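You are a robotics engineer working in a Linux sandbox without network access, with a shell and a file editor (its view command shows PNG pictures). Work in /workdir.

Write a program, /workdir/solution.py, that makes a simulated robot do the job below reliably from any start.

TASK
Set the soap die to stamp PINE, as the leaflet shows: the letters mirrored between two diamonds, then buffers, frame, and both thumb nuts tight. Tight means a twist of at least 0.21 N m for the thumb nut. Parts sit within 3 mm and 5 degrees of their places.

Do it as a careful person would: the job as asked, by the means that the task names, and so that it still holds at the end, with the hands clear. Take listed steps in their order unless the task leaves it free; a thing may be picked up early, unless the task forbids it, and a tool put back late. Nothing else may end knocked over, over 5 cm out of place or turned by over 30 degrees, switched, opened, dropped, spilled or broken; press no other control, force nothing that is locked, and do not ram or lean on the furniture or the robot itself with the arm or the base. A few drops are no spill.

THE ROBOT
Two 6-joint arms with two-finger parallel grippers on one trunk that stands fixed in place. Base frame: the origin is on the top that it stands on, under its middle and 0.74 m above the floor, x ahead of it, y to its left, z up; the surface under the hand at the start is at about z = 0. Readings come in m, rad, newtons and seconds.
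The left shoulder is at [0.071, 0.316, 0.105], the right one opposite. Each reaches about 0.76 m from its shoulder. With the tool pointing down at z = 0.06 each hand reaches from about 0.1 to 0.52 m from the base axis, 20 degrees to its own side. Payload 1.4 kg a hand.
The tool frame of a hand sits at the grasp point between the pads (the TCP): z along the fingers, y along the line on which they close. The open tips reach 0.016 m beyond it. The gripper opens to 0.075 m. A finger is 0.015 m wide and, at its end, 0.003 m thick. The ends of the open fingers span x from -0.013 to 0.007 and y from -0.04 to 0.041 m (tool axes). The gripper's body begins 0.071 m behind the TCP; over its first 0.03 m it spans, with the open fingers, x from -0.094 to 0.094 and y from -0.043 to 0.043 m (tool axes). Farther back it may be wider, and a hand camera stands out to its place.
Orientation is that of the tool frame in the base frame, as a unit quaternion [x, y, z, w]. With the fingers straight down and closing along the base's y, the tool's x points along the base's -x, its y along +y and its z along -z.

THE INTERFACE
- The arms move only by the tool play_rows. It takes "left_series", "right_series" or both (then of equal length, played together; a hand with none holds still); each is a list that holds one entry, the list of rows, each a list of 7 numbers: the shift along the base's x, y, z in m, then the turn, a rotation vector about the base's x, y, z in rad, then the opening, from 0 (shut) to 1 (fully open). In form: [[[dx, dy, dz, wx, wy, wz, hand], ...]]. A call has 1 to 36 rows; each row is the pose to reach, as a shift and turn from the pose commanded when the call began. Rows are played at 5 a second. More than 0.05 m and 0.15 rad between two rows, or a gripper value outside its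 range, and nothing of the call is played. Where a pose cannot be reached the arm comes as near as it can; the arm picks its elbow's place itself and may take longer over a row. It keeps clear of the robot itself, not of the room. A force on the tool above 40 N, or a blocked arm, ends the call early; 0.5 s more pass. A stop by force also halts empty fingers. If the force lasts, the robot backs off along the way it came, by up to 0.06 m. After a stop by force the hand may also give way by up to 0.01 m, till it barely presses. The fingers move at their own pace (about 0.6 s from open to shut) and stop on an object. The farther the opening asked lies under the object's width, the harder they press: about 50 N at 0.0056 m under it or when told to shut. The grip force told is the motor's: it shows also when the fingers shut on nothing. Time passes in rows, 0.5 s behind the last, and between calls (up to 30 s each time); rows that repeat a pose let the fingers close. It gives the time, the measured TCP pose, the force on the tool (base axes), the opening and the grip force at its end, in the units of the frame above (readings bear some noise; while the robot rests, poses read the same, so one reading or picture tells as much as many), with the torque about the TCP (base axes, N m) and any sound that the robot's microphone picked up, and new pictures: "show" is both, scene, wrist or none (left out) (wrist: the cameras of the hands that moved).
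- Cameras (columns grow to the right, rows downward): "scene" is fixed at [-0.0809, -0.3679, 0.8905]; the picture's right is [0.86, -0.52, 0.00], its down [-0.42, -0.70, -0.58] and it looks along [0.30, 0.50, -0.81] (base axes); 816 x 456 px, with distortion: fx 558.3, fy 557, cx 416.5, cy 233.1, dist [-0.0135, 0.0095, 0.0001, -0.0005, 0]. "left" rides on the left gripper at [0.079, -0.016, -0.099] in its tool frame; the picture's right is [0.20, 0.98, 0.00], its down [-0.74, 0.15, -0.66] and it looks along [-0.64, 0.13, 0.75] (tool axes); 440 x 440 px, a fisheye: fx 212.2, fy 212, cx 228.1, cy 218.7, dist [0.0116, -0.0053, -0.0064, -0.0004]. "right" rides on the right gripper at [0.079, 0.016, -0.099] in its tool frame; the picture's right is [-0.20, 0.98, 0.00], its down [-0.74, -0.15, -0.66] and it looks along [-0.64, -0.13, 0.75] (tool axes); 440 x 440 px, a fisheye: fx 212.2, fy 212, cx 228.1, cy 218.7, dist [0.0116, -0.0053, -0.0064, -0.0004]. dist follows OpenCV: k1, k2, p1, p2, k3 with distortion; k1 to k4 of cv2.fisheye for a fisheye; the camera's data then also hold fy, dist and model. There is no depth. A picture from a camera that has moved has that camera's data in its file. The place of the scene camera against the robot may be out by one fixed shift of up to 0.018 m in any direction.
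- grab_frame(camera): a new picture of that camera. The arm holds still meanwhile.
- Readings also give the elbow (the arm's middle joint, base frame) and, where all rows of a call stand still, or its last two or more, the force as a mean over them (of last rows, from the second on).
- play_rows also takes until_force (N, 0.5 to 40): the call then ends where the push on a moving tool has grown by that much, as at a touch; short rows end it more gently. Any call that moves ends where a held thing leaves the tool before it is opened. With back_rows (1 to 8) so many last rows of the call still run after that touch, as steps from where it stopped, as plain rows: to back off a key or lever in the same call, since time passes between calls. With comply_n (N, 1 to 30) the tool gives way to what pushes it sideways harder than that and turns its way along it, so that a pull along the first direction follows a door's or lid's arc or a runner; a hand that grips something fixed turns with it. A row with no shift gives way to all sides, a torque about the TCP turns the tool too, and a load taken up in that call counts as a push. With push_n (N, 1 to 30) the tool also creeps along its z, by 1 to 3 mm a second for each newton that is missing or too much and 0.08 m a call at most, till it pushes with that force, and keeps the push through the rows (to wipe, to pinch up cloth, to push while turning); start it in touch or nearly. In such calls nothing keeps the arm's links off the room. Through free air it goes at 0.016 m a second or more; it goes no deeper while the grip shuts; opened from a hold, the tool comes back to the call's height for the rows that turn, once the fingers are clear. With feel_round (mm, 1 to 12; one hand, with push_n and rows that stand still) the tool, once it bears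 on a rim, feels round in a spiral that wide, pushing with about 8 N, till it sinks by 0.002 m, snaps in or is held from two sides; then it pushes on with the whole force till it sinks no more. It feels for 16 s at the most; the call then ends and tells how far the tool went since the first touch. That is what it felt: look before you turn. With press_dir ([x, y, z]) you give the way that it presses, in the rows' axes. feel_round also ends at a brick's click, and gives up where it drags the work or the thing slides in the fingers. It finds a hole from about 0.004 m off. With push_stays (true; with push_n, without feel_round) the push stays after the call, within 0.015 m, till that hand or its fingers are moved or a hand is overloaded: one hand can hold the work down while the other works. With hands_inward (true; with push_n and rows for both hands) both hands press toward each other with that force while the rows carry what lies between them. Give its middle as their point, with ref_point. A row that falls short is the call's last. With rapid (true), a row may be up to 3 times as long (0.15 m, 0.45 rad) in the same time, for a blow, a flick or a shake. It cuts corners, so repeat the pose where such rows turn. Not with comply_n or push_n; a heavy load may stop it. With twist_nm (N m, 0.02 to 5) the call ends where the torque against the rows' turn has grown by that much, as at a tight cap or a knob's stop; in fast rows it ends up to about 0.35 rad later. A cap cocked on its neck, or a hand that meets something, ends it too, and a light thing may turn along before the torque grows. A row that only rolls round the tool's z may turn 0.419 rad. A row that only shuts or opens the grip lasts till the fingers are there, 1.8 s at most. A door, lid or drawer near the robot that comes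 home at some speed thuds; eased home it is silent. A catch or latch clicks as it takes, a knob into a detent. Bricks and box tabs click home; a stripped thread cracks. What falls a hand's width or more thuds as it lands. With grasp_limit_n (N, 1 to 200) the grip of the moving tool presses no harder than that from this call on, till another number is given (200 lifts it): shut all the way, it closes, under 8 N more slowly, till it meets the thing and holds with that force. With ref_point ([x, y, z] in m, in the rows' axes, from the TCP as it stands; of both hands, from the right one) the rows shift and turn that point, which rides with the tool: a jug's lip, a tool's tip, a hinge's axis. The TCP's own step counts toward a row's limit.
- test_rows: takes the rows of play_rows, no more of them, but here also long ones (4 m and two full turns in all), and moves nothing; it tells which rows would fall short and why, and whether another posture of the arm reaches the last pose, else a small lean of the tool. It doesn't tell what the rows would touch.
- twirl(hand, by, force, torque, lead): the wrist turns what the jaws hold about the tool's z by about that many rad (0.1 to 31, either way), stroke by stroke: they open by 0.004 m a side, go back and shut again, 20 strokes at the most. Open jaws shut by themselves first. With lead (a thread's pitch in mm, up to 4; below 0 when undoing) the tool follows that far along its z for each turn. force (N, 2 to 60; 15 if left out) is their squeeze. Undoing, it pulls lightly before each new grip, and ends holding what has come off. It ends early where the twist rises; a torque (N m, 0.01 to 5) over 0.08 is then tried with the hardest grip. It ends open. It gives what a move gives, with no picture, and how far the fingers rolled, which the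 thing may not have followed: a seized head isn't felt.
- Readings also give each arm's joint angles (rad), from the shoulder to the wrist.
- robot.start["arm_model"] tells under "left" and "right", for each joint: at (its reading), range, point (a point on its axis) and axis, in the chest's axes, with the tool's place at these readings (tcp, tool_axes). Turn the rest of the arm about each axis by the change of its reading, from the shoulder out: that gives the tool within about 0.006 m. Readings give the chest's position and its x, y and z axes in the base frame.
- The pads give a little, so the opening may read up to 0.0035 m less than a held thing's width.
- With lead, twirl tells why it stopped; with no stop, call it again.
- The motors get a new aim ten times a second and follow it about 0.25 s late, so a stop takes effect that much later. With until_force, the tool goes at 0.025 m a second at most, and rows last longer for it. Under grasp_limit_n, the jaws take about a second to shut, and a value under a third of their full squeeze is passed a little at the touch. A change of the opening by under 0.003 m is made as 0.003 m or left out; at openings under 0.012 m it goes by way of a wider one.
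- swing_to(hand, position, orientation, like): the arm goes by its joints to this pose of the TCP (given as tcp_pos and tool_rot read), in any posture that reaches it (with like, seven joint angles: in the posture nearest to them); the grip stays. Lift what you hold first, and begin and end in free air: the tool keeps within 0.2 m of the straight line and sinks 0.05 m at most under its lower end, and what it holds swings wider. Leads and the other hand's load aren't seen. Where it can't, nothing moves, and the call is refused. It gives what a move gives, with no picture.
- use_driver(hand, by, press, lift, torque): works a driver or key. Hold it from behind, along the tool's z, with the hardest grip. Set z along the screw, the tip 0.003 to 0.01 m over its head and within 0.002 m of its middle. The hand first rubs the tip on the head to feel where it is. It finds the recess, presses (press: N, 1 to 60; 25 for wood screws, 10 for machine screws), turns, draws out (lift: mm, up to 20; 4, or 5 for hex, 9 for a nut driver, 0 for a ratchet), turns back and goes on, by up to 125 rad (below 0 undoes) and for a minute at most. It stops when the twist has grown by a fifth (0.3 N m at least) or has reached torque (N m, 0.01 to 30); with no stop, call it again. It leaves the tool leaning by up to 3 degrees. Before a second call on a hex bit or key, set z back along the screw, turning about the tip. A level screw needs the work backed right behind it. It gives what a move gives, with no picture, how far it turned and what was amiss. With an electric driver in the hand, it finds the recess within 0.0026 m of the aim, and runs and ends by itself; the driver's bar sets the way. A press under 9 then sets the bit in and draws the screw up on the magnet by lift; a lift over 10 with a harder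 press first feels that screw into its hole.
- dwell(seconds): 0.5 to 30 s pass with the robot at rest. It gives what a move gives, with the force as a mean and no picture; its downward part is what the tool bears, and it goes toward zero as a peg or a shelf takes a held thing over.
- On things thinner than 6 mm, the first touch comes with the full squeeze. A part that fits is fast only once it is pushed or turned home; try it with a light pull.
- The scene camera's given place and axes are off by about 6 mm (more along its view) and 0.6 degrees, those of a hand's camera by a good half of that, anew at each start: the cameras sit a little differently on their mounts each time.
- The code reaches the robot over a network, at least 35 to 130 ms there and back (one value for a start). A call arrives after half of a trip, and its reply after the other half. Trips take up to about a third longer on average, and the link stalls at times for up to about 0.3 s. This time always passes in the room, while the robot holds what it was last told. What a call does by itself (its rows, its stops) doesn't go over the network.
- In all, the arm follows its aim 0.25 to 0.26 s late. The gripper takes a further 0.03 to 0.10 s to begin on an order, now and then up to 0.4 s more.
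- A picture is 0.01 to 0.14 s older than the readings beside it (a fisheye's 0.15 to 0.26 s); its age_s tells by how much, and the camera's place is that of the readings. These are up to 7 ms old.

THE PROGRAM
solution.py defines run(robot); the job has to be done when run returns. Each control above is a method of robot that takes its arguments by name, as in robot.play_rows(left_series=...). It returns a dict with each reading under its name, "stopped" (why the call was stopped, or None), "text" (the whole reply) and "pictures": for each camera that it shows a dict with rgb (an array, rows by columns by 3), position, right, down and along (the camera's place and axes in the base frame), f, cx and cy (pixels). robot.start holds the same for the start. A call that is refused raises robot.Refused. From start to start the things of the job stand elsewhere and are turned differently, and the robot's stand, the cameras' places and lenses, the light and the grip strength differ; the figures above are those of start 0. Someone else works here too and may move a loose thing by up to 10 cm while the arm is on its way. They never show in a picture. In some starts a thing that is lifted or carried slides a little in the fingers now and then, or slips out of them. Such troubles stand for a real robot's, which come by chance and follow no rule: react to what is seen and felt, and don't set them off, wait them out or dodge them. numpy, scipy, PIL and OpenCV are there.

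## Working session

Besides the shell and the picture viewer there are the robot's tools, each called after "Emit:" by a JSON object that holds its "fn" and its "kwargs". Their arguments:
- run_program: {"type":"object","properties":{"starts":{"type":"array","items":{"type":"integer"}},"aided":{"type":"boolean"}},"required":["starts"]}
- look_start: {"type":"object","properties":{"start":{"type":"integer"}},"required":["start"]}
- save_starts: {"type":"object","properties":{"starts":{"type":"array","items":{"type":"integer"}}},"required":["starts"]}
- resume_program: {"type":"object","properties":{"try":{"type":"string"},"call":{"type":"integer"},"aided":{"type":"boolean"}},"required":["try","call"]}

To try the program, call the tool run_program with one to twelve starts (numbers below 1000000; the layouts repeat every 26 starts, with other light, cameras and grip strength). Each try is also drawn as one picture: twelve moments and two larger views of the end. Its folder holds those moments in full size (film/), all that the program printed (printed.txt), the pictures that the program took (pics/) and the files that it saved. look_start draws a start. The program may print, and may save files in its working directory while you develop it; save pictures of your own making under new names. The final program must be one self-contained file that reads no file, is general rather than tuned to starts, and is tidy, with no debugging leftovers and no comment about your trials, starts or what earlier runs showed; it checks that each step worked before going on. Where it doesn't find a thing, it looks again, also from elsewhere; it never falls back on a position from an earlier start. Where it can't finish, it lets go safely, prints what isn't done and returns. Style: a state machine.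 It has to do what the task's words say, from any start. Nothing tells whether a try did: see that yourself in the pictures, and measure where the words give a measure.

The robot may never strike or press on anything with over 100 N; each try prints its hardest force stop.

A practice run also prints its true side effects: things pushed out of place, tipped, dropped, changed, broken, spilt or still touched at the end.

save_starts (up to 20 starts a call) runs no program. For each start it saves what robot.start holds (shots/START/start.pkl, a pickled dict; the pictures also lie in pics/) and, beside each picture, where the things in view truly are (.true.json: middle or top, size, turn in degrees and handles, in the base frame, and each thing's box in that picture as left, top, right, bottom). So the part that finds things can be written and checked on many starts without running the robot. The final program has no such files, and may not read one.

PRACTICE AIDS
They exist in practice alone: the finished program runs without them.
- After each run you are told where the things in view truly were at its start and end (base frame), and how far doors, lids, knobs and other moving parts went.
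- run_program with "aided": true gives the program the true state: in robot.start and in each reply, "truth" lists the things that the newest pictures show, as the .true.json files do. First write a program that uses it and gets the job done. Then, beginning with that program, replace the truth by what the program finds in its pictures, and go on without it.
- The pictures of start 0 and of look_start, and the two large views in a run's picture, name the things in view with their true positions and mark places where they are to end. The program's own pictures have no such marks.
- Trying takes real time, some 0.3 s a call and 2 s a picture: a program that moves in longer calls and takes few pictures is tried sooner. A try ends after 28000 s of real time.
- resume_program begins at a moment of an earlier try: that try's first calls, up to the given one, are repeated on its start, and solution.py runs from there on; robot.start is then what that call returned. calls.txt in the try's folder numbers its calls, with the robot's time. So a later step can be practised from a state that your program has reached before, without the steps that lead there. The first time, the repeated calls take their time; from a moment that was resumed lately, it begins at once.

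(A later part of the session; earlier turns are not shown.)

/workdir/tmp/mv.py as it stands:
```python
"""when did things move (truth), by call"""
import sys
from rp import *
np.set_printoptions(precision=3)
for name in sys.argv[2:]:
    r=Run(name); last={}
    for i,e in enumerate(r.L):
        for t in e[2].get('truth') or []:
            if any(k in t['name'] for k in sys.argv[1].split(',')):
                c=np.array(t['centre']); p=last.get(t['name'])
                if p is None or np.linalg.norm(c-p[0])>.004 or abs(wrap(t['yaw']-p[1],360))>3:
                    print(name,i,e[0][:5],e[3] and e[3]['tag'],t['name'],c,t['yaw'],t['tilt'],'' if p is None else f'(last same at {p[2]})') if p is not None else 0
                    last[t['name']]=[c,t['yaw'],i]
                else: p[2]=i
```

Emit:
{"fn": "run_program", "kwargs": {"starts": [52,55,57,66,74,76,77,30,35,44], "aided": true}}

```text
start 52: the program ran to its end; ended at 1682 s after 1137 calls; force stops 0; side effects: none; picture: runs/029_start52/film.png
truly, at the start (base frame, m): letter n type block middle [0.224, 0.458, 0.019], turned -64.0 degrees; diamond type block middle [0.246, 0.406, 0.019], turned -69.0 degrees; letter p type block middle [0.268, 0.355, 0.019], turned 111.0 degrees; letter e type block middle [0.303, 0.431, 0.019], turned -71.0 degrees; letter i type block middle [0.325, 0.379, 0.019], turned -66.0 degrees; diamond type block middle [0.382, 0.404, 0.019], turned -63.0 degrees; die frame middle [0.366, -0.193, 0.017], turned -81.0 degrees; rubber buffer middle [0.256, -0.008, 0.011], turned 4.0 degrees; rubber buffer middle [0.227, -0.092, 0.014], turned -123.0 degrees; thumb nut middle [0.196, -0.139, 0.016], turned -123.0 degrees; thumb nut middle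 [0.166, -0.186, 0.016], turned -123.0 degrees; letter l type block middle [0.281, 0.482, 0.019], turned -65.0 degrees; frame rest middle [0.366, -0.193, 0.007], turned -81.0 degrees; letter t type block middle [0.338, 0.507, 0.019], turned 114.0 degrees; type tray middle [0.303, 0.431, 0.006], turned -67.0 degrees; letter h type block middle [0.36, 0.455, 0.019], turned -70.0 degrees
truly, at the end (base frame, m): letter n type block middle [0.32, 0.163, 0.026], turned -90.0 degrees; diamond type block middle [0.32, 0.085, 0.026], turned -90.0 degrees; letter p type block middle [0.32, 0.111, 0.026], turned -90.0 degrees; letter e type block middle [0.32, 0.189, 0.026], turned -90.0 degrees; letter i type block middle [0.32, 0.137, 0.026], turned -90.0 degrees; diamond type block middle [0.32, 0.215, 0.026], turned -89.0 degrees; die frame middle [0.32, 0.151, 0.035], turned -90.0 degrees; thumb nut middle [0.32, 0.25, 0.046], turned -166.0 degrees; thumb nut middle [0.32, 0.05, 0.046], turned -22.0 degrees; type tray middle [0.303, 0.431, 0.006], turned -67.0 degrees; letter l type block middle [0.281, 0.482, 0.019], turned -65.0 degrees; letter h type block middle [0.36, 0.455, 0.019], turned -70.0 degrees; letter t type block middle [0.338, 0.507, 0.019], turned 114.0 degrees; frame rest middle [0.366, -0.193, 0.007], turned -81.0 degrees; peg board middle [0.211, -0.115, 0.008], turned -122.0 degrees; herb soap bar middle [0.65, -0.37, 0.018], turned -82.0 degrees
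P in pocket 5: the part is not where it was
N in pocket 3: the part has slipped out
diamond in pocket 6: the part has slipped out
left buffer: the part has slipped out
frame: the part is not where it was
frame: the part has slipped out
left thumb nut: the part has slipped out
The die is set, and both thumb nuts are tight.

start 55: the program ran to its end; ended at 1803 s after 1210 calls; force stops 0; side effects: none; picture: runs/029_start55/film.png
truly, at the start (base frame, m): letter n type block middle [0.28, 0.147, 0.019], turned -91.0 degrees; diamond type block middle [0.275, 0.091, 0.019], turned -96.0 degrees; letter p type block middle [0.271, 0.036, 0.019], turned 84.0 degrees; letter e type block middle [0.337, 0.087, 0.019], turned -98.0 degrees; letter i type block middle [0.333, 0.031, 0.019], turned -93.0 degrees; diamond type block middle [0.395, 0.026, 0.019], turned -90.0 degrees; die frame middle [0.375, -0.605, 0.017], turned -74.0 degrees; rubber buffer middle [0.231, -0.451, 0.014], turned -87.0 degrees; rubber buffer middle [0.234, -0.507, 0.014], turned -87.0 degrees; thumb nut middle [0.237, -0.563, 0.016], turned -87.0 degrees; thumb nut middle [0.24, -0.619, 0.016], turned -87.0 degrees; peg board middle [0.236, -0.535, 0.008], turned -87.0 degrees; letter t type block middle [0.403, 0.138, 0.019], turned 87.0 degrees; letter l type block middle [0.341, 0.143, 0.019], turned -92.0 degrees; letter h type block middle [0.399, 0.082, 0.019], turned -97.0 degrees; type tray middle [0.337, 0.087, 0.006], turned -94.0 degrees
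truly, at the end (base frame, m): letter n type block middle [0.32, -0.237, 0.026], turned -90.0 degrees; diamond type block middle [0.32, -0.315, 0.026], turned -90.0 degrees; letter p type block middle [0.32, -0.289, 0.026], turned -90.0 degrees; letter e type block middle [0.32, -0.211, 0.026], turned -90.0 degrees; letter i type block middle [0.32, -0.263, 0.026], turned -90.0 degrees; diamond type block middle [0.32, -0.185, 0.026], turned -89.0 degrees; die frame middle [0.32, -0.25, 0.035], turned -90.0 degrees; thumb nut middle [0.32, -0.15, 0.046], turned 27.0 degrees; thumb nut middle [0.32, -0.35, 0.046], turned 109.0 degrees; peg board middle [0.236, -0.535, 0.008], turned -87.0 degrees; frame rest middle [0.38, -0.621, 0.007], turned -74.0 degrees; letter l type block middle [0.341, 0.143, 0.019], turned -92.0 degrees; letter t type block middle [0.403, 0.138, 0.019], turned 87.0 degrees; type tray middle [0.337, 0.087, 0.006], turned -94.0 degrees; soap die leaflet middle [0.604, -0.361, 0.133], turned -80.0 degrees; letter h type block middle [0.399, 0.082, 0.019], turned -97.0 degrees
P in pocket 5: the part is not where it was
I in pocket 4: the part has slipped out
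N in pocket 3: the part is not where it was
E in pocket 2: the part has slipped out
frame: the part is not where it was
frame: the part has slipped out
right thumb nut: the part has slipped out
right thumb nut: the fingers do not get round the part
right thumb nut: the fingers do not get round the part
The die is set, and both thumb nuts are tight.

start 57: the program ran to its end; ended at 1827 s after 1164 calls; force stops 0; side effects: none; picture: runs/029_start57/film.png
truly, at the start (base frame, m): letter n type block middle [0.196, 0.653, 0.019], turned -122.0 degrees; diamond type block middle [0.164, 0.607, 0.019], turned -127.0 degrees; letter p type block middle [0.132, 0.561, 0.019], turned 53.0 degrees; letter e type block middle [0.215, 0.571, 0.019], turned -129.0 degrees; letter i type block middle [0.183, 0.525, 0.019], turned -124.0 degrees; diamond type block middle [0.234, 0.49, 0.019], turned -121.0 degrees; die frame middle [0.447, -0.058, 0.017], turned -86.0 degrees; rubber buffer middle [0.228, 0.002, 0.014], turned -74.0 degrees; rubber buffer middle [0.243, -0.052, 0.014], turned -74.0 degrees; thumb nut middle [0.259, -0.106, 0.016], turned -74.0 degrees; thumb nut middle [0.266, -0.182, 0.016], turned 110.0 degrees; frame rest middle [0.447, -0.058, 0.007], turned -86.0 degrees; herb soap bar middle [0.65, -0.27, 0.018], turned -82.0 degrees; soap die leaflet middle [0.621, 0.112, 0.133], turned -93.0 degrees; peg board middle [0.251, -0.079, 0.008], turned -74.0 degrees; letter h type block middle [0.266, 0.536, 0.019], turned -128.0 degrees
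truly, at the end (base frame, m): letter n type block middle [0.32, 0.263, 0.026], turned -90.0 degrees; diamond type block middle [0.32, 0.185, 0.026], turned -91.0 degrees; letter p type block middle [0.32, 0.211, 0.026], turned -90.0 degrees; letter e type block middle [0.32, 0.289, 0.026], turned -90.0 degrees; letter i type block middle [0.32, 0.237, 0.026], turned -90.0 degrees; diamond type block middle [0.32, 0.315, 0.026], turned -90.0 degrees; die frame middle [0.32, 0.25, 0.035], turned -90.0 degrees; thumb nut middle [0.32, 0.35, 0.046], turned 123.0 degrees; thumb nut middle [0.32, 0.15, 0.046], turned 163.0 degrees; letter h type block middle [0.266, 0.536, 0.019], turned -128.0 degrees; type tray middle [0.215, 0.571, 0.006], turned -125.0 degrees; letter t type block middle [0.298, 0.582, 0.019], turned 56.0 degrees; letter l type block middle [0.247, 0.617, 0.019], turned -123.0 degrees; peg board middle [0.251, -0.079, 0.008], turned -74.0 degrees; frame rest middle [0.446, -0.058, 0.007], turned -86.0 degrees; herb soap bar middle [0.65, -0.27, 0.018], turned -82.0 degrees
P in pocket 5: the part is not where it was
N in pocket 3: the part has slipped out
diamond in pocket 1: the part has slipped out
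frame: the part has slipped out
left thumb nut: the part is not where it was
left thumb nut: the fingers do not get round the part
left thumb nut: the part has slipped out
right thumb nut: the part has slipped out
The die is set, and both thumb nuts are tight.

start 66: the program ran to its end; ended at 2120 s after 1438 calls; force stops 0; side effects: none; picture: runs/029_start66/film.png
truly, at the start (base frame, m): letter n type block middle [0.119, 0.074, 0.019], turned -25.0 degrees; diamond type block middle [0.168, 0.047, 0.019], turned -30.0 degrees; letter p type block middle [0.218, 0.021, 0.019], turned 150.0 degrees; letter e type block middle [0.198, 0.102, 0.019], turned -32.0 degrees; letter i type block middle [0.247, 0.076, 0.019], turned -27.0 degrees; diamond type block middle [0.276, 0.13, 0.019], turned -24.0 degrees; die frame middle [0.636, -0.33, 0.017], turned -51.0 degrees; rubber buffer middle [0.37, -0.349, 0.014], turned 46.0 degrees; rubber buffer middle [0.421, -0.354, 0.014], turned -58.0 degrees; thumb nut middle [0.491, -0.382, 0.016], turned -12.0 degrees; thumb nut middle [0.546, -0.393, 0.016], turned -12.0 degrees; peg board middle [0.463, -0.376, 0.008], turned -12.0 degrees; letter h type block middle [0.227, 0.157, 0.019], turned -31.0 degrees; letter t type block middle [0.177, 0.183, 0.019], turned 153.0 degrees; frame rest middle [0.636, -0.33, 0.007], turned -51.0 degrees; tall cup middle [0.226, 0.509, 0.048], turned -45.0 degrees
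truly, at the end (base frame, m): letter n type block middle [0.359, -0.118, 0.026], turned -45.0 degrees; diamond type block middle [0.322, -0.082, 0.026], turned -45.0 degrees; letter p type block middle [0.395, -0.154, 0.026], turned -45.0 degrees; letter e type block middle [0.34, -0.099, 0.026], turned -45.0 degrees; letter i type block middle [0.377, -0.136, 0.026], turned -45.0 degrees; diamond type block middle [0.414, -0.173, 0.026], turned -45.0 degrees; die frame middle [0.367, -0.127, 0.035], turned -45.0 degrees; rubber buffer middle [0.297, -0.057, 0.026], turned -116.0 degrees; rubber buffer middle [0.438, -0.198, 0.026], turned -67.0 degrees; thumb nut middle [0.297, -0.057, 0.046], turned 57.0 degrees; thumb nut middle [0.438, -0.198, 0.046], turned -8.0 degrees; tall cup middle [0.226, 0.509, 0.048], turned -45.0 degrees; letter t type block middle [0.177, 0.183, 0.019], turned 153.0 degrees; peg board middle [0.464, -0.377, 0.008], turned -12.0 degrees; letter h type block middle [0.227, 0.157, 0.019], turned -31.0 degrees; letter l type block middle [0.148, 0.128, 0.019], turned -26.0 degrees
P in pocket 5: the part is not where it was
P in pocket 5: the part has slipped out
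P in pocket 5: stopped in row 8 (right hand): the held thing left the tool; the commanded pose is now the measured one
P in pocket 5: the part is not to be seen
P in pocket 5: stopped in row 7 (right hand): the held thing left the tool; the commanded pose is now the measured one
diamond in pocket 1: the part has slipped out
left buffer: the part is not where it was
left buffer: the part has slipped out
frame: the part has slipped out
right thumb nut: the part has slipped out
The die is set, and both thumb nuts are tight.

start 74: the program ran to its end; ended at 1312 s after 822 calls; force stops 0; side effects: none; picture: runs/029_start74/film.png
truly, at the start (base frame, m): letter n type block middle [0.142, -0.004, 0.019], turned -54.0 degrees; diamond type block middle [0.173, -0.052, 0.019], turned -59.0 degrees; letter p type block middle [0.203, -0.099, 0.019], turned 121.0 degrees; letter e type block middle [0.225, -0.018, 0.019], turned -61.0 degrees; letter i type block middle [0.255, -0.065, 0.019], turned -56.0 degrees; diamond type block middle [0.307, -0.031, 0.019], turned -53.0 degrees; die frame middle [0.432, -0.567, 0.017], turned -101.0 degrees; rubber buffer middle [0.173, -0.478, 0.014], turned -66.0 degrees; rubber buffer middle [0.196, -0.529, 0.014], turned -66.0 degrees; thumb nut middle [0.218, -0.58, 0.016], turned -66.0 degrees; thumb nut middle [0.235, -0.644, 0.016], turned -49.0 degrees; soap die leaflet middle [0.607, -0.259, 0.133], turned -89.0 degrees; tall cup middle [0.67, 0.3, 0.048], turned -90.0 degrees; letter t type block middle [0.247, 0.063, 0.019], turned 124.0 degrees; frame rest middle [0.432, -0.567, 0.007], turned -101.0 degrees; letter h type block middle [0.277, 0.016, 0.019], turned -60.0 degrees
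truly, at the end (base frame, m): letter n type block middle [0.32, -0.237, 0.026], turned 90.0 degrees; diamond type block middle [0.32, -0.315, 0.026], turned -91.0 degrees; letter p type block middle [0.32, -0.289, 0.026], turned -90.0 degrees; letter e type block middle [0.32, -0.211, 0.026], turned -90.0 degrees; letter i type block middle [0.32, -0.263, 0.026], turned -90.0 degrees; diamond type block middle [0.32, -0.185, 0.026], turned -90.0 degrees; die frame middle [0.32, -0.249, 0.035], turned -90.0 degrees; rubber buffer middle [0.321, -0.15, 0.026], turned 37.0 degrees; thumb nut middle [0.108, -0.329, 0.015], turned -114.0 degrees; thumb nut middle [0.32, -0.15, 0.052], turned -128.0 degrees; peg board middle [0.207, -0.554, 0.008], turned -66.0 degrees; frame rest middle [0.432, -0.567, 0.007], turned -101.0 degrees; letter t type block middle [0.247, 0.063, 0.019], turned 124.0 degrees; soap die leaflet middle [0.607, -0.259, 0.133], turned -89.0 degrees; letter l type block middle [0.195, 0.029, 0.019], turned -55.0 degrees; letter h type block middle [0.277, 0.016, 0.019], turned -60.0 degrees
P in pocket 5: the part is not where it was
P in pocket 5: the part has slipped out
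N in pocket 3: the part has slipped out
left buffer: the part is not where it was
frame: the part has slipped out
left thumb nut: the part has slipped out
left thumb nut: there is no way to take the part
right thumb nut: there is no way to take the part
right thumb nut: there is no way to take the part
right thumb nut: there is no way to take the part
right thumb nut: there is no way to take the part
right thumb nut: there is no way to take the part
right thumb nut: there is no way to take the part
right thumb nut: there is no way to take the part
right thumb nut: there is no way to take the part
right thumb nut: there is no way to take the part
right thumb nut: there is no way to take the part
right thumb nut: there is no way to take the part
right thumb nut: there is no way to take the part
Not done: right thumb nut, tightening the left thumb nut, tightening the right thumb nut.

start 76: the program ran to its end; ended at 2171 s after 1275 calls; force stops 0; side effects: none; picture: runs/029_start76/film.png
truly, at the start (base frame, m): letter n type block middle [0.19, 0.476, 0.019], turned -67.0 degrees; diamond type block middle [0.209, 0.423, 0.019], turned -72.0 degrees; letter p type block middle [0.228, 0.371, 0.019], turned 108.0 degrees; letter e type block middle [0.267, 0.445, 0.019], turned -74.0 degrees; letter i type block middle [0.287, 0.392, 0.019], turned -69.0 degrees; diamond type block middle [0.345, 0.413, 0.019], turned -66.0 degrees; die frame middle [0.372, -0.195, 0.017], turned -101.0 degrees; rubber buffer middle [0.26, -0.063, 0.014], turned -90.0 degrees; rubber buffer middle [0.26, -0.119, 0.014], turned -90.0 degrees; thumb nut middle [0.245, -0.211, 0.016], turned 71.0 degrees; thumb nut middle [0.182, -0.157, 0.008],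 turned 77.0 degrees; frame rest middle [0.372, -0.195, 0.007], turned -101.0 degrees; letter l type block middle [0.248, 0.497, 0.019], turned -68.0 degrees; letter t type block middle [0.306, 0.519, 0.019], turned 111.0 degrees; type tray middle [0.267, 0.445, 0.006], turned -70.0 degrees; letter h type block middle [0.326, 0.466, 0.019], turned -73.0 degrees
truly, at the end (base frame, m): letter n type block middle [0.32, 0.163, 0.026], turned -89.0 degrees; letter p type block middle [0.32, 0.111, 0.026], turned -89.0 degrees; letter e type block middle [0.32, 0.189, 0.026], turned -90.0 degrees; letter i type block middle [0.32, 0.137, 0.026], turned -90.0 degrees; diamond type block middle [0.32, 0.215, 0.026], turned -90.0 degrees; die frame middle [0.32, 0.151, 0.035], turned -90.0 degrees; thumb nut middle [0.32, 0.25, 0.046], turned -57.0 degrees; type tray middle [0.267, 0.445, 0.006], turned -70.0 degrees; letter l type block middle [0.248, 0.497, 0.019], turned -68.0 degrees; letter h type block middle [0.326, 0.466, 0.019], turned -73.0 degrees; letter t type block middle [0.306, 0.519, 0.019], turned 111.0 degrees; frame rest middle [0.372, -0.195, 0.007], turned -101.0 degrees; peg board middle [0.264, -0.141, 0.008], turned -91.0 degrees; herb soap bar middle [0.65, -0.37, 0.018], turned -82.0 degrees
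P in pocket 5: the part is not where it was
I in pocket 4: the part has slipped out
I in pocket 4: the part is not where it was
frame: the part is not where it was
frame: the part has slipped out
right thumb nut: the part has slipped out
right thumb nut: the fingers have missed the part
right thumb nut: the fingers have missed the part
right thumb nut: the fingers have missed the part
right thumb nut: left hand out of reach, approached as far as the arm can
right thumb nut: stopped in row 17 (left hand): the held thing left the tool; the commanded pose is now the measured one
The die is set, and both thumb nuts are tight.

start 77: the program ran to its end; ended at 1458 s after 1035 calls; force stops 0; side effects: none; picture: runs/029_start77/film.png
truly, at the start (base frame, m): letter n type block middle [0.207, 0.103, 0.019], turned -121.0 degrees; diamond type block middle [0.176, 0.057, 0.019], turned -126.0 degrees; letter p type block middle [0.145, 0.01, 0.019], turned 54.0 degrees; letter e type block middle [0.228, 0.022, 0.019], turned -128.0 degrees; letter i type block middle [0.197, -0.024, 0.019], turned -123.0 degrees; diamond type block middle [0.248, -0.059, 0.019], turned -120.0 degrees; die frame middle [0.435, -0.559, 0.017], turned -89.0 degrees; rubber buffer middle [0.221, -0.432, 0.014], turned -121.0 degrees; rubber buffer middle [0.192, -0.48, 0.014], turned -121.0 degrees; thumb nut middle [0.163, -0.528, 0.016], turned -121.0 degrees; thumb nut middle [0.134, -0.576, 0.016], turned -121.0 degrees; soap die leaflet middle [0.571, -0.165, 0.133], turned -92.0 degrees; tall cup middle [0.67, 0.3, 0.048], turned -90.0 degrees; letter l type block middle [0.259, 0.069, 0.019], turned -122.0 degrees; frame rest middle [0.435, -0.559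, 0.007], turned -89.0 degrees; letter t type block middle [0.31, 0.035, 0.019], turned 57.0 degrees
truly, at the end (base frame, m): letter n type block middle [0.32, -0.237, 0.026], turned 90.0 degrees; diamond type block middle [0.32, -0.315, 0.026], turned -90.0 degrees; letter p type block middle [0.32, -0.289, 0.026], turned -90.0 degrees; letter e type block middle [0.32, -0.211, 0.026], turned -90.0 degrees; letter i type block middle [0.32, -0.263, 0.026], turned -90.0 degrees; diamond type block middle [0.32, -0.185, 0.026], turned -90.0 degrees; die frame middle [0.321, -0.257, 0.055], turned -90.0 degrees; rubber buffer middle [0.32, -0.35, 0.026], turned -140.0 degrees; rubber buffer middle [0.32, -0.149, 0.026], turned -7.0 degrees; thumb nut middle [0.163, -0.528, 0.016], turned -121.0 degrees; thumb nut middle [0.134, -0.576, 0.016], turned -121.0 degrees; peg board middle [0.177, -0.504, 0.008], turned -121.0 degrees; frame rest middle [0.434, -0.559, 0.007], turned -89.0 degrees; letter l type block middle [0.259, 0.069, 0.019], turned -122.0 degrees; letter t type block middle [0.31, 0.035, 0.019], turned 57.0 degrees; type tray middle [0.228, 0.022, 0.006], turned -124.0 degrees
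P in pocket 5: there is no way to take the part
I in pocket 4: the part has slipped out
N in pocket 3: the part has slipped out
left buffer: the part is not where it was
frame: stopped in row 7 (right hand): the held thing left the tool; the commanded pose is now the measured one
frame: stopped in row 7 (right hand): the held thing left the tool; the commanded pose is now the measured one
frame: the part has slipped out
frame: the part is not where it was
frame: the part is not where it was
frame: the part is not to be seen
frame: the part is not where it was
frame: the part is not where it was
frame: the part is not where it was
frame: the part is not where it was
Not done: frame, left thumb nut, right thumb nut, tightening the left thumb nut, tightening the right thumb nut.

start 30: the program ran to its end; ended at 1806 s after 1209 calls; force stops 0; side effects: none; picture: runs/029_start30/film.png
truly, at the start (base frame, m): letter n type block middle [0.19, 0.527, 0.019], turned -95.0 degrees; diamond type block middle [0.182, 0.472, 0.019], turned -100.0 degrees; letter p type block middle [0.175, 0.416, 0.019], turned 80.0 degrees; letter e type block middle [0.244, 0.463, 0.019], turned -102.0 degrees; letter i type block middle [0.236, 0.408, 0.019], turned -97.0 degrees; diamond type block middle [0.298, 0.4, 0.019], turned -94.0 degrees; die frame middle [0.415, -0.173, 0.017], turned -125.0 degrees; rubber buffer middle [0.123, -0.017, 0.014], turned -111.0 degrees; rubber buffer middle [0.147, -0.076, 0.014], turned -86.0 degrees; thumb nut middle [0.151, -0.131, 0.016], turned -86.0 degrees; thumb nut middle [0.153, -0.221, 0.012], turned 15.0 degrees; letter l type block middle [0.251, 0.519, 0.019], turned -96.0 degrees; type tray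 middle [0.244, 0.463, 0.006], turned -98.0 degrees; frame rest middle [0.415, -0.173, 0.007], turned -125.0 degrees; letter t type block middle [0.313, 0.511, 0.019], turned 83.0 degrees; letter h type block middle [0.305, 0.455, 0.019], turned -101.0 degrees
truly, at the end (base frame, m): letter n type block middle [0.32, 0.163, 0.026], turned -90.0 degrees; diamond type block middle [0.32, 0.085, 0.026], turned -90.0 degrees; letter p type block middle [0.32, 0.111, 0.026], turned -90.0 degrees; letter e type block middle [0.32, 0.189, 0.026], turned -90.0 degrees; letter i type block middle [0.32, 0.137, 0.026], turned -90.0 degrees; diamond type block middle [0.32, 0.215, 0.026], turned -90.0 degrees; die frame middle [0.32, 0.15, 0.035], turned -90.0 degrees; thumb nut middle [0.32, 0.25, 0.046], turned -68.0 degrees; thumb nut middle [0.32, 0.05, 0.046], turned -7.0 degrees; letter h type block middle [0.305, 0.455, 0.019], turned -101.0 degrees; type tray middle [0.244, 0.463, 0.006], turned -98.0 degrees; letter t type block middle [0.313, 0.511, 0.019], turned 83.0 degrees; frame rest middle [0.415, -0.173, 0.007], turned -125.0 degrees; peg board middle [0.149, -0.103, 0.008], turned -86.0 degrees; soap die leaflet middle [0.537, 0.202, 0.133], turned -105.0 degrees; herb soap bar middle [0.65, -0.37, 0.018], turned -82.0 degrees
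P in pocket 5: the part is not where it was
I in pocket 4: the part has slipped out
diamond in pocket 1: the part has slipped out
left buffer: the part has slipped out
frame: the part has slipped out
frame: the fingers have missed the part
left thumb nut: the part is not where it was
left thumb nut: the part has slipped out
The die is set, and both thumb nuts are tight.

start 35: the program ran to its end; ended at 1614 s after 1092 calls; force stops 0; side effects: none; picture: runs/029_start35/film.png
truly, at the start (base frame, m): letter n type block middle [0.233, 0.503, 0.019], turned -78.0 degrees; diamond type block middle [0.242, 0.448, 0.019], turned -83.0 degrees; letter p type block middle [0.251, 0.392, 0.019], turned 97.0 degrees; letter e type block middle [0.303, 0.458, 0.019], turned -85.0 degrees; letter i type block middle [0.312, 0.403, 0.019], turned -80.0 degrees; diamond type block middle [0.374, 0.413, 0.019], turned -77.0 degrees; die frame middle [0.345, -0.223, 0.017], turned -107.0 degrees; rubber buffer middle [0.118, 0.019, 0.014], turned -52.0 degrees; rubber buffer middle [0.152, -0.026, 0.014], turned -52.0 degrees; thumb nut middle [0.179, -0.088, 0.016], turned -14.0 degrees; thumb nut middle [0.215, -0.127, 0.017], turned -160.0 degrees; frame rest middle [0.345, -0.223, 0.007], turned -107.0 degrees; letter l type block middle [0.294, 0.513, 0.019], turned -79.0 degrees; type tray middle [0.303, 0.458, 0.006], turned -81.0 degrees; letter t type block middle [0.355, 0.523, 0.019], turned 100.0 degrees; letter h type block middle [0.364, 0.468, 0.019], turned -84.0 degrees
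truly, at the end (base frame, m): letter n type block middle [0.32, 0.163, 0.026], turned -90.0 degrees; diamond type block middle [0.32, 0.085, 0.026], turned -90.0 degrees; letter p type block middle [0.32, 0.111, 0.026], turned -90.0 degrees; letter e type block middle [0.32, 0.189, 0.026], turned -90.0 degrees; letter i type block middle [0.32, 0.137, 0.026], turned -90.0 degrees; diamond type block middle [0.32, 0.215, 0.026], turned -90.0 degrees; die frame middle [0.319, 0.15, 0.035], turned -90.0 degrees; thumb nut middle [0.32, 0.25, 0.046], turned -19.0 degrees; thumb nut middle [0.32, 0.05, 0.046], turned -110.0 degrees; type tray middle [0.303, 0.458, 0.006], turned -81.0 degrees; letter l type block middle [0.294, 0.513, 0.019], turned -79.0 degrees; letter h type block middle [0.364, 0.468, 0.019], turned -84.0 degrees; letter t type block middle [0.355, 0.523, 0.019], turned 100.0 degrees; frame rest middle [0.344, -0.222, 0.007], turned -108.0 degrees; peg board middle [0.172, -0.049, 0.008], turned -52.0 degrees; herb soap bar middle [0.65, -0.37, 0.018], turned -82.0 degrees
P in pocket 5: the part is not where it was
N in pocket 3: the part has slipped out
left buffer: the part has slipped out
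frame: the part is not where it was
frame: the part has slipped out
left thumb nut: the part has slipped out
The die is set, and both thumb nuts are tight.

start 44: the program ran to its end; ended at 1731 s after 1162 calls; force stops 0; side effects: none; picture: runs/029_start44/film.png
truly, at the start (base frame, m): letter n type block middle [0.321, 0.22, 0.019], turned -85.0 degrees; diamond type block middle [0.323, 0.164, 0.019], turned -90.0 degrees; letter p type block middle [0.324, 0.108, 0.019], turned 90.0 degrees; letter e type block middle [0.385, 0.166, 0.019], turned -92.0 degrees; letter i type block middle [0.386, 0.11, 0.019], turned -87.0 degrees; diamond type block middle [0.448, 0.111, 0.019], turned -84.0 degrees; die frame middle [0.307, -0.511, 0.017], turned -81.0 degrees; rubber buffer middle [0.162, -0.376, 0.014], turned -10.0 degrees; rubber buffer middle [0.167, -0.457, 0.014], turned -75.0 degrees; thumb nut middle [0.181, -0.511, 0.016], turned -75.0 degrees; thumb nut middle [0.208, -0.595, 0.012], turned 90.0 degrees; letter l type block middle [0.383, 0.221, 0.019], turned -86.0 degrees; letter t type block middle [0.445, 0.223, 0.019], turned 93.0 degrees; letter h type block middle [0.446, 0.167, 0.019], turned -91.0 degrees; type tray middle [0.385, 0.166, 0.006], turned -88.0 degrees; frame rest middle [0.307, -0.511, 0.007], turned -81.0 degrees
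truly, at the end (base frame, m): letter n type block middle [0.32, -0.137, 0.026], turned -90.0 degrees; diamond type block middle [0.32, -0.215, 0.026], turned -90.0 degrees; letter p type block middle [0.32, -0.189, 0.026], turned -90.0 degrees; letter e type block middle [0.32, -0.111, 0.026], turned -90.0 degrees; letter i type block middle [0.32, -0.163, 0.026], turned -90.0 degrees; diamond type block middle [0.32, -0.085, 0.026], turned -90.0 degrees; die frame middle [0.32, -0.151, 0.035], turned -90.0 degrees; thumb nut middle [0.32, -0.25, 0.046], turned -97.0 degrees; peg board middle [0.174, -0.483, 0.008], turned -75.0 degrees; frame rest middle [0.307, -0.511, 0.007], turned -81.0 degrees; letter l type block middle [0.383, 0.221, 0.019], turned -86.0 degrees; letter t type block middle [0.445, 0.223, 0.019], turned 93.0 degrees; type tray middle [0.385, 0.165, 0.006], turned -88.0 degrees; letter h type block middle [0.446, 0.167, 0.019], turned -91.0 degrees; tall cup middle [0.67, 0.4, 0.048], turned -90.0 degrees; soap die leaflet middle [0.644, -0.191, 0.133], turned -84.0 degrees
P in pocket 5: the part is not where it was
P in pocket 5: the part has slipped out
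I in pocket 4: the part has slipped out
right buffer: the part has slipped out
frame: the part is not where it was
frame: the part has slipped out
right thumb nut: the part has slipped out
The die is set, and both thumb nuts are tight.
```

```bash
cd /workdir
f() { grep -vE "  held|dab|felt|recover" runs/029_start$1/log.txt | awk -v n=$2 '/DROP/{last=NR} {l[NR]=$0} END{for(i=last;i<last+n;i++) print l[i]}' | cut -c1-165; }; echo == 77; f 77 16; echo == 76; f 76 44; echo == 55; f 55 22; ./py tmp/mv.py leaflet,board,rest,tray,cup 029_start55 029_start76 029_start74 029_start77 029_start66
```

```text
== 77
DROP frame [321,-257,73]
  !! frame: the part has slipped out
540 823s frame carry FAILED 0.79/280 off 0.2 -0.1 -0.3 -0.2 0.4 0.1
595 894s frame search ['[329,-254,33]']
598 898s frame plan frame w54 right final cost 2.5 lean -0 x 0 [329,-254,33]->[320,-249,35] tilt 10->0 j6 -69 -69
  !! frame: the part is not where it was
600 904s frame reach FAILED 0.32/261 off -1.6 -2.6 2.7 -7.1 -2.1 -2.7
674 996s frame search ['[328,-277,38]']
676 996s frame plan frame w54 right final cost 1.0 lean -0 x 0 [328,-277,38]->[320,-249,35] tilt 6->0 j6 -74 -69
  !! frame: the part is not where it was
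678 1002s frame reach FAILED 0.30/310 off -1.7 4.1 1.9 -1.5 -2.0 -0.5
  !! frame: the part is not to be seen
758 1101s frame search FAILED 0.69/93 off -0.1 14.7 0.1 -0.0 0.0 -0.2
832 1192s frame search ['[328,-277,39]']
834 1192s frame plan frame w54 right final cost 1.0 lean -0 x 0 [328,-277,39]->[320,-249,35] tilt 6->0 j6 -75 -69
  !! frame: the part is not where it was
== 76
DROP right thumb nut [303,48,77]
  !! right thumb nut: the part has slipped out
651 1019s right thu carry FAILED 0.60/55 off -0.3 -0.7 0.7 -1.5 0.8 -0.0
655 1031s right thu search ['[338,275,13]']
661 1040s right thu examine thumb nut [320,250,53] lean 1 0.82/118 [([320, 250, 52], 104.0, 0)]
667 1051s right thu search ['[183,53,11]']
673 1059s right thu examine thumb nut [180,51,7] lean 179 0.82/206 [([302, 48, 77], 69.0, 1)]
684 1097s right thu plan thumb nut w30 right RELAY cost 24.9 lean -142 x -10 [180,51,7]->[320,-300,19] tilt 179->100 j6 95 -2
690 1160s right thu reach -0.1 -0.2 2.3 -0.1 -0.1 0.1 0.64/89 moved 1.8 1.7 0.8 -1.1 1.6 -0.1
  !! right thumb nut: the fingers have missed the part
692 1163s right thu grasp FAILED 0.51/91 off 0.3 0.1 0.7 0.2 0.1 -0.1
698 1177s right thu search ['[154,73,7]', '[358,267,15]']
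704 1185s right thu examine thumb nut [155,73,7] lean 178 0.76/205 [([155, 75, 8], 124.0, 180)]
717 1242s right thu plan thumb nut w30 left RELAY cost 24.9 lean -142 x -10 [155,73,7]->[220,120,19] tilt 178->100 j6 88 -31
722 1304s right thu reach -0.3 -1.1 -0.3 -0.2 0.1 -0.1 0.61/96 moved 1.4 1.6 0.2 0.4 -4.4 -0.0
  !! right thumb nut: the fingers have missed the part
724 1306s right thu grasp FAILED 0.61/94 off -0.6 0.2 0.5 0.4 -1.4 0.5
732 1320s right thu examine thumb nut [320,250,52] lean 1 0.82/127 [([320, 250, 52], 104.0, 0)]
735 1327s right thu search ['[129,27,11]']
741 1335s right thu examine thumb nut [130,24,7] lean 179 0.81/206 [([130, 26, 8], 134.0, 180)]
743 1335s right thu plan thumb nut w30 left RELAY cost 23.6 lean -142 x -10 [130,24,7]->[220,120,19] tilt 179->100 j6 37 -31
748 1361s right thu reach 0.4 0.5 -0.8 0.2 -0.0 -0.1 0.73/94 moved 0.7 0.6 0.3 -1.9 0.3 -0.4
  !! right thumb nut: the fingers have missed the part
750 1363s right thu grasp FAILED 0.64/86 off -0.6 0.1 0.2 0.9 0.2 -0.1
755 1371s right thu search ['[97,34,11]']
762 1378s right thu examine thumb nut [96,32,7] lean 179 0.79/205 [([98, 34, 8], -131.0, 180)]
766 1378s right thu plan thumb nut w30 left RELAY cost 23.3 lean -142 x -8 [96,32,7]->[180,100,19] tilt 179->100 j6 28 -18
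771 1422s right thu reach 0.4 0.2 -0.8 0.4 0.0 -0.1 0.66/93 moved 1.1 0.0 -0.3 -0.7 0.6 -0.0
774 1427s right thu grasp held 0.8 0.0 -0.8 0.0 -0.2 0.0 0.66/89 open 0.0281 F 56.6
  !! right thumb nut: left hand out of reach, approached as far as the arm can
779 1435s right thu lay_down FAILED 0.54/50 off 0.8 -2.8 -1.7 2.4 0.6 0.0
  !! right thumb nut: stopped in row 17 (left hand): the held thing left the tool; the commanded pose is now the measured one
784 1442s right thu carry FAILED 0.61/50 off 0.6 -2.3 -1.6 2.3 0.6 0.0
789 1455s right thu search ['[179,-118,7]']
795 1464s right thu examine thumb nut [179,-117,8] lean 0 0.83/184 [([179, -117, 8], -147.0, 0)]
797 1464s right thu plan thumb nut w30 right final cost 0.0 lean -0 x 0 [179,-117,8]->[320,49,45] tilt 0->0 j6 -1 -7
802 1472s right thu reach -0.1 -0.7 -0.5 -0.1 0.0 -0.1 0.76/90 moved 0.2 0.0 -0.1 -0.0 0.0 -0.3
805 1477s right thu grasp held -0.7 0.0 -0.7 0.0 0.0 0.0 0.73/90 open 0.0287 F 57.2
810 1482s right thu aim miss -0.8 -0.0 21.5 0.2 0.0 0.1
850 1535s right thu start_thread 
851 1535s right thu check 0.86/92 off 0.7 0.2 1.6 0.1 0.5 0.0 [([320, 50, 52], 16.0, 0)]
870 1550s left thum reach_nut left -105..105 r 0.266
1031 1818s left thum run_down max 0.50 [0.06, 0.05, 0.13, 0.5]
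1044 1837s left thum tighten turns 5.8 [.03, .0, .04, .01, -.01, .25, .41, .41]
== 55
DROP right thumb nut [323,-377,73]
  !! right thumb nut: the part has slipped out
639 946s right thu carry FAILED 0.62/57 off -0.1 -1.8 -2.3 -27.0 1.9 0.1
642 950s right thu search ['[340,-116,14]', '[328,-512,13]']
648 960s right thu examine thumb nut [330,-514,8] lean 179 0.77/204 [([329, -514, 8], 52.0, 180)]
650 960s right thu plan thumb nut w30 right RELAY cost 23.4 lean -142 x -8 [330,-514,8]->[160,-80,19] tilt 179->100 j6 -53 -52
  !! right thumb nut: the fingers do not get round the part
658 984s right thu reach FAILED 0.80/90 off 0.3 0.2 -0.1 -0.0 0.2 -0.0
665 996s right thu examine thumb nut [319,-150,54] lean 2 0.81/129 [([320, -150, 52], 179.0, 0)]
668 1003s right thu search ['[329,-514,11]']
674 1011s right thu examine thumb nut [329,-515,9] lean 178 0.79/206 [([329, -514, 8], 52.0, 180)]
676 1011s right thu plan thumb nut w30 right RELAY cost 23.5 lean -142 x -8 [329,-515,9]->[160,-80,19] tilt 178->100 j6 60 -52
  !! right thumb nut: the fingers do not get round the part
684 1036s right thu reach FAILED 0.77/91 off 0.4 0.1 0.5 -0.5 -2.0 -0.1
688 1043s right thu search ['[329,-513,11]']
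694 1050s right thu examine thumb nut [329,-514,10] lean 179 0.80/206 [([329, -514, 8], 52.0, 180)]
696 1050s right thu plan thumb nut w30 right RELAY cost 24.0 lean -142 x -8 [329,-514,10]->[160,-80,19] tilt 179->100 j6 -70 -52
702 1072s right thu reach 0.1 -0.8 -0.3 -0.0 0.0 -0.0 0.80/89 moved -0.0 1.3 -1.2 1.4 1.2 0.9
705 1076s right thu grasp held 0.8 0.0 0.2 0.0 0.3 0.0 0.76/82 open 0.0285 F 54.5
712 1090s right thu lay_down [([155, -81, 15], -163.0, 90)]
718 1098s right thu examine thumb nut [155,-82,15] lean 91 0.65/197 [([155, -81, 15], -163.0, 90)]
721 1106s right thu plan thumb nut w30 left RELAY cost 13.6 lean 60 x 12 [155,-82,15]->[180,80,16] tilt 91->25 j6 7 -22
029_start55 637 play_ carry frame rest [ 0.377 -0.614  0.007] -74.0 0 (last same at 636)
029_start55 701 play_ reach frame rest [ 0.38  -0.621  0.007] -74.0 0 (last same at 700)
029_start76 692 play_ grasp peg board [ 0.264 -0.141  0.008] -91.0 0 (last same at 648)
```

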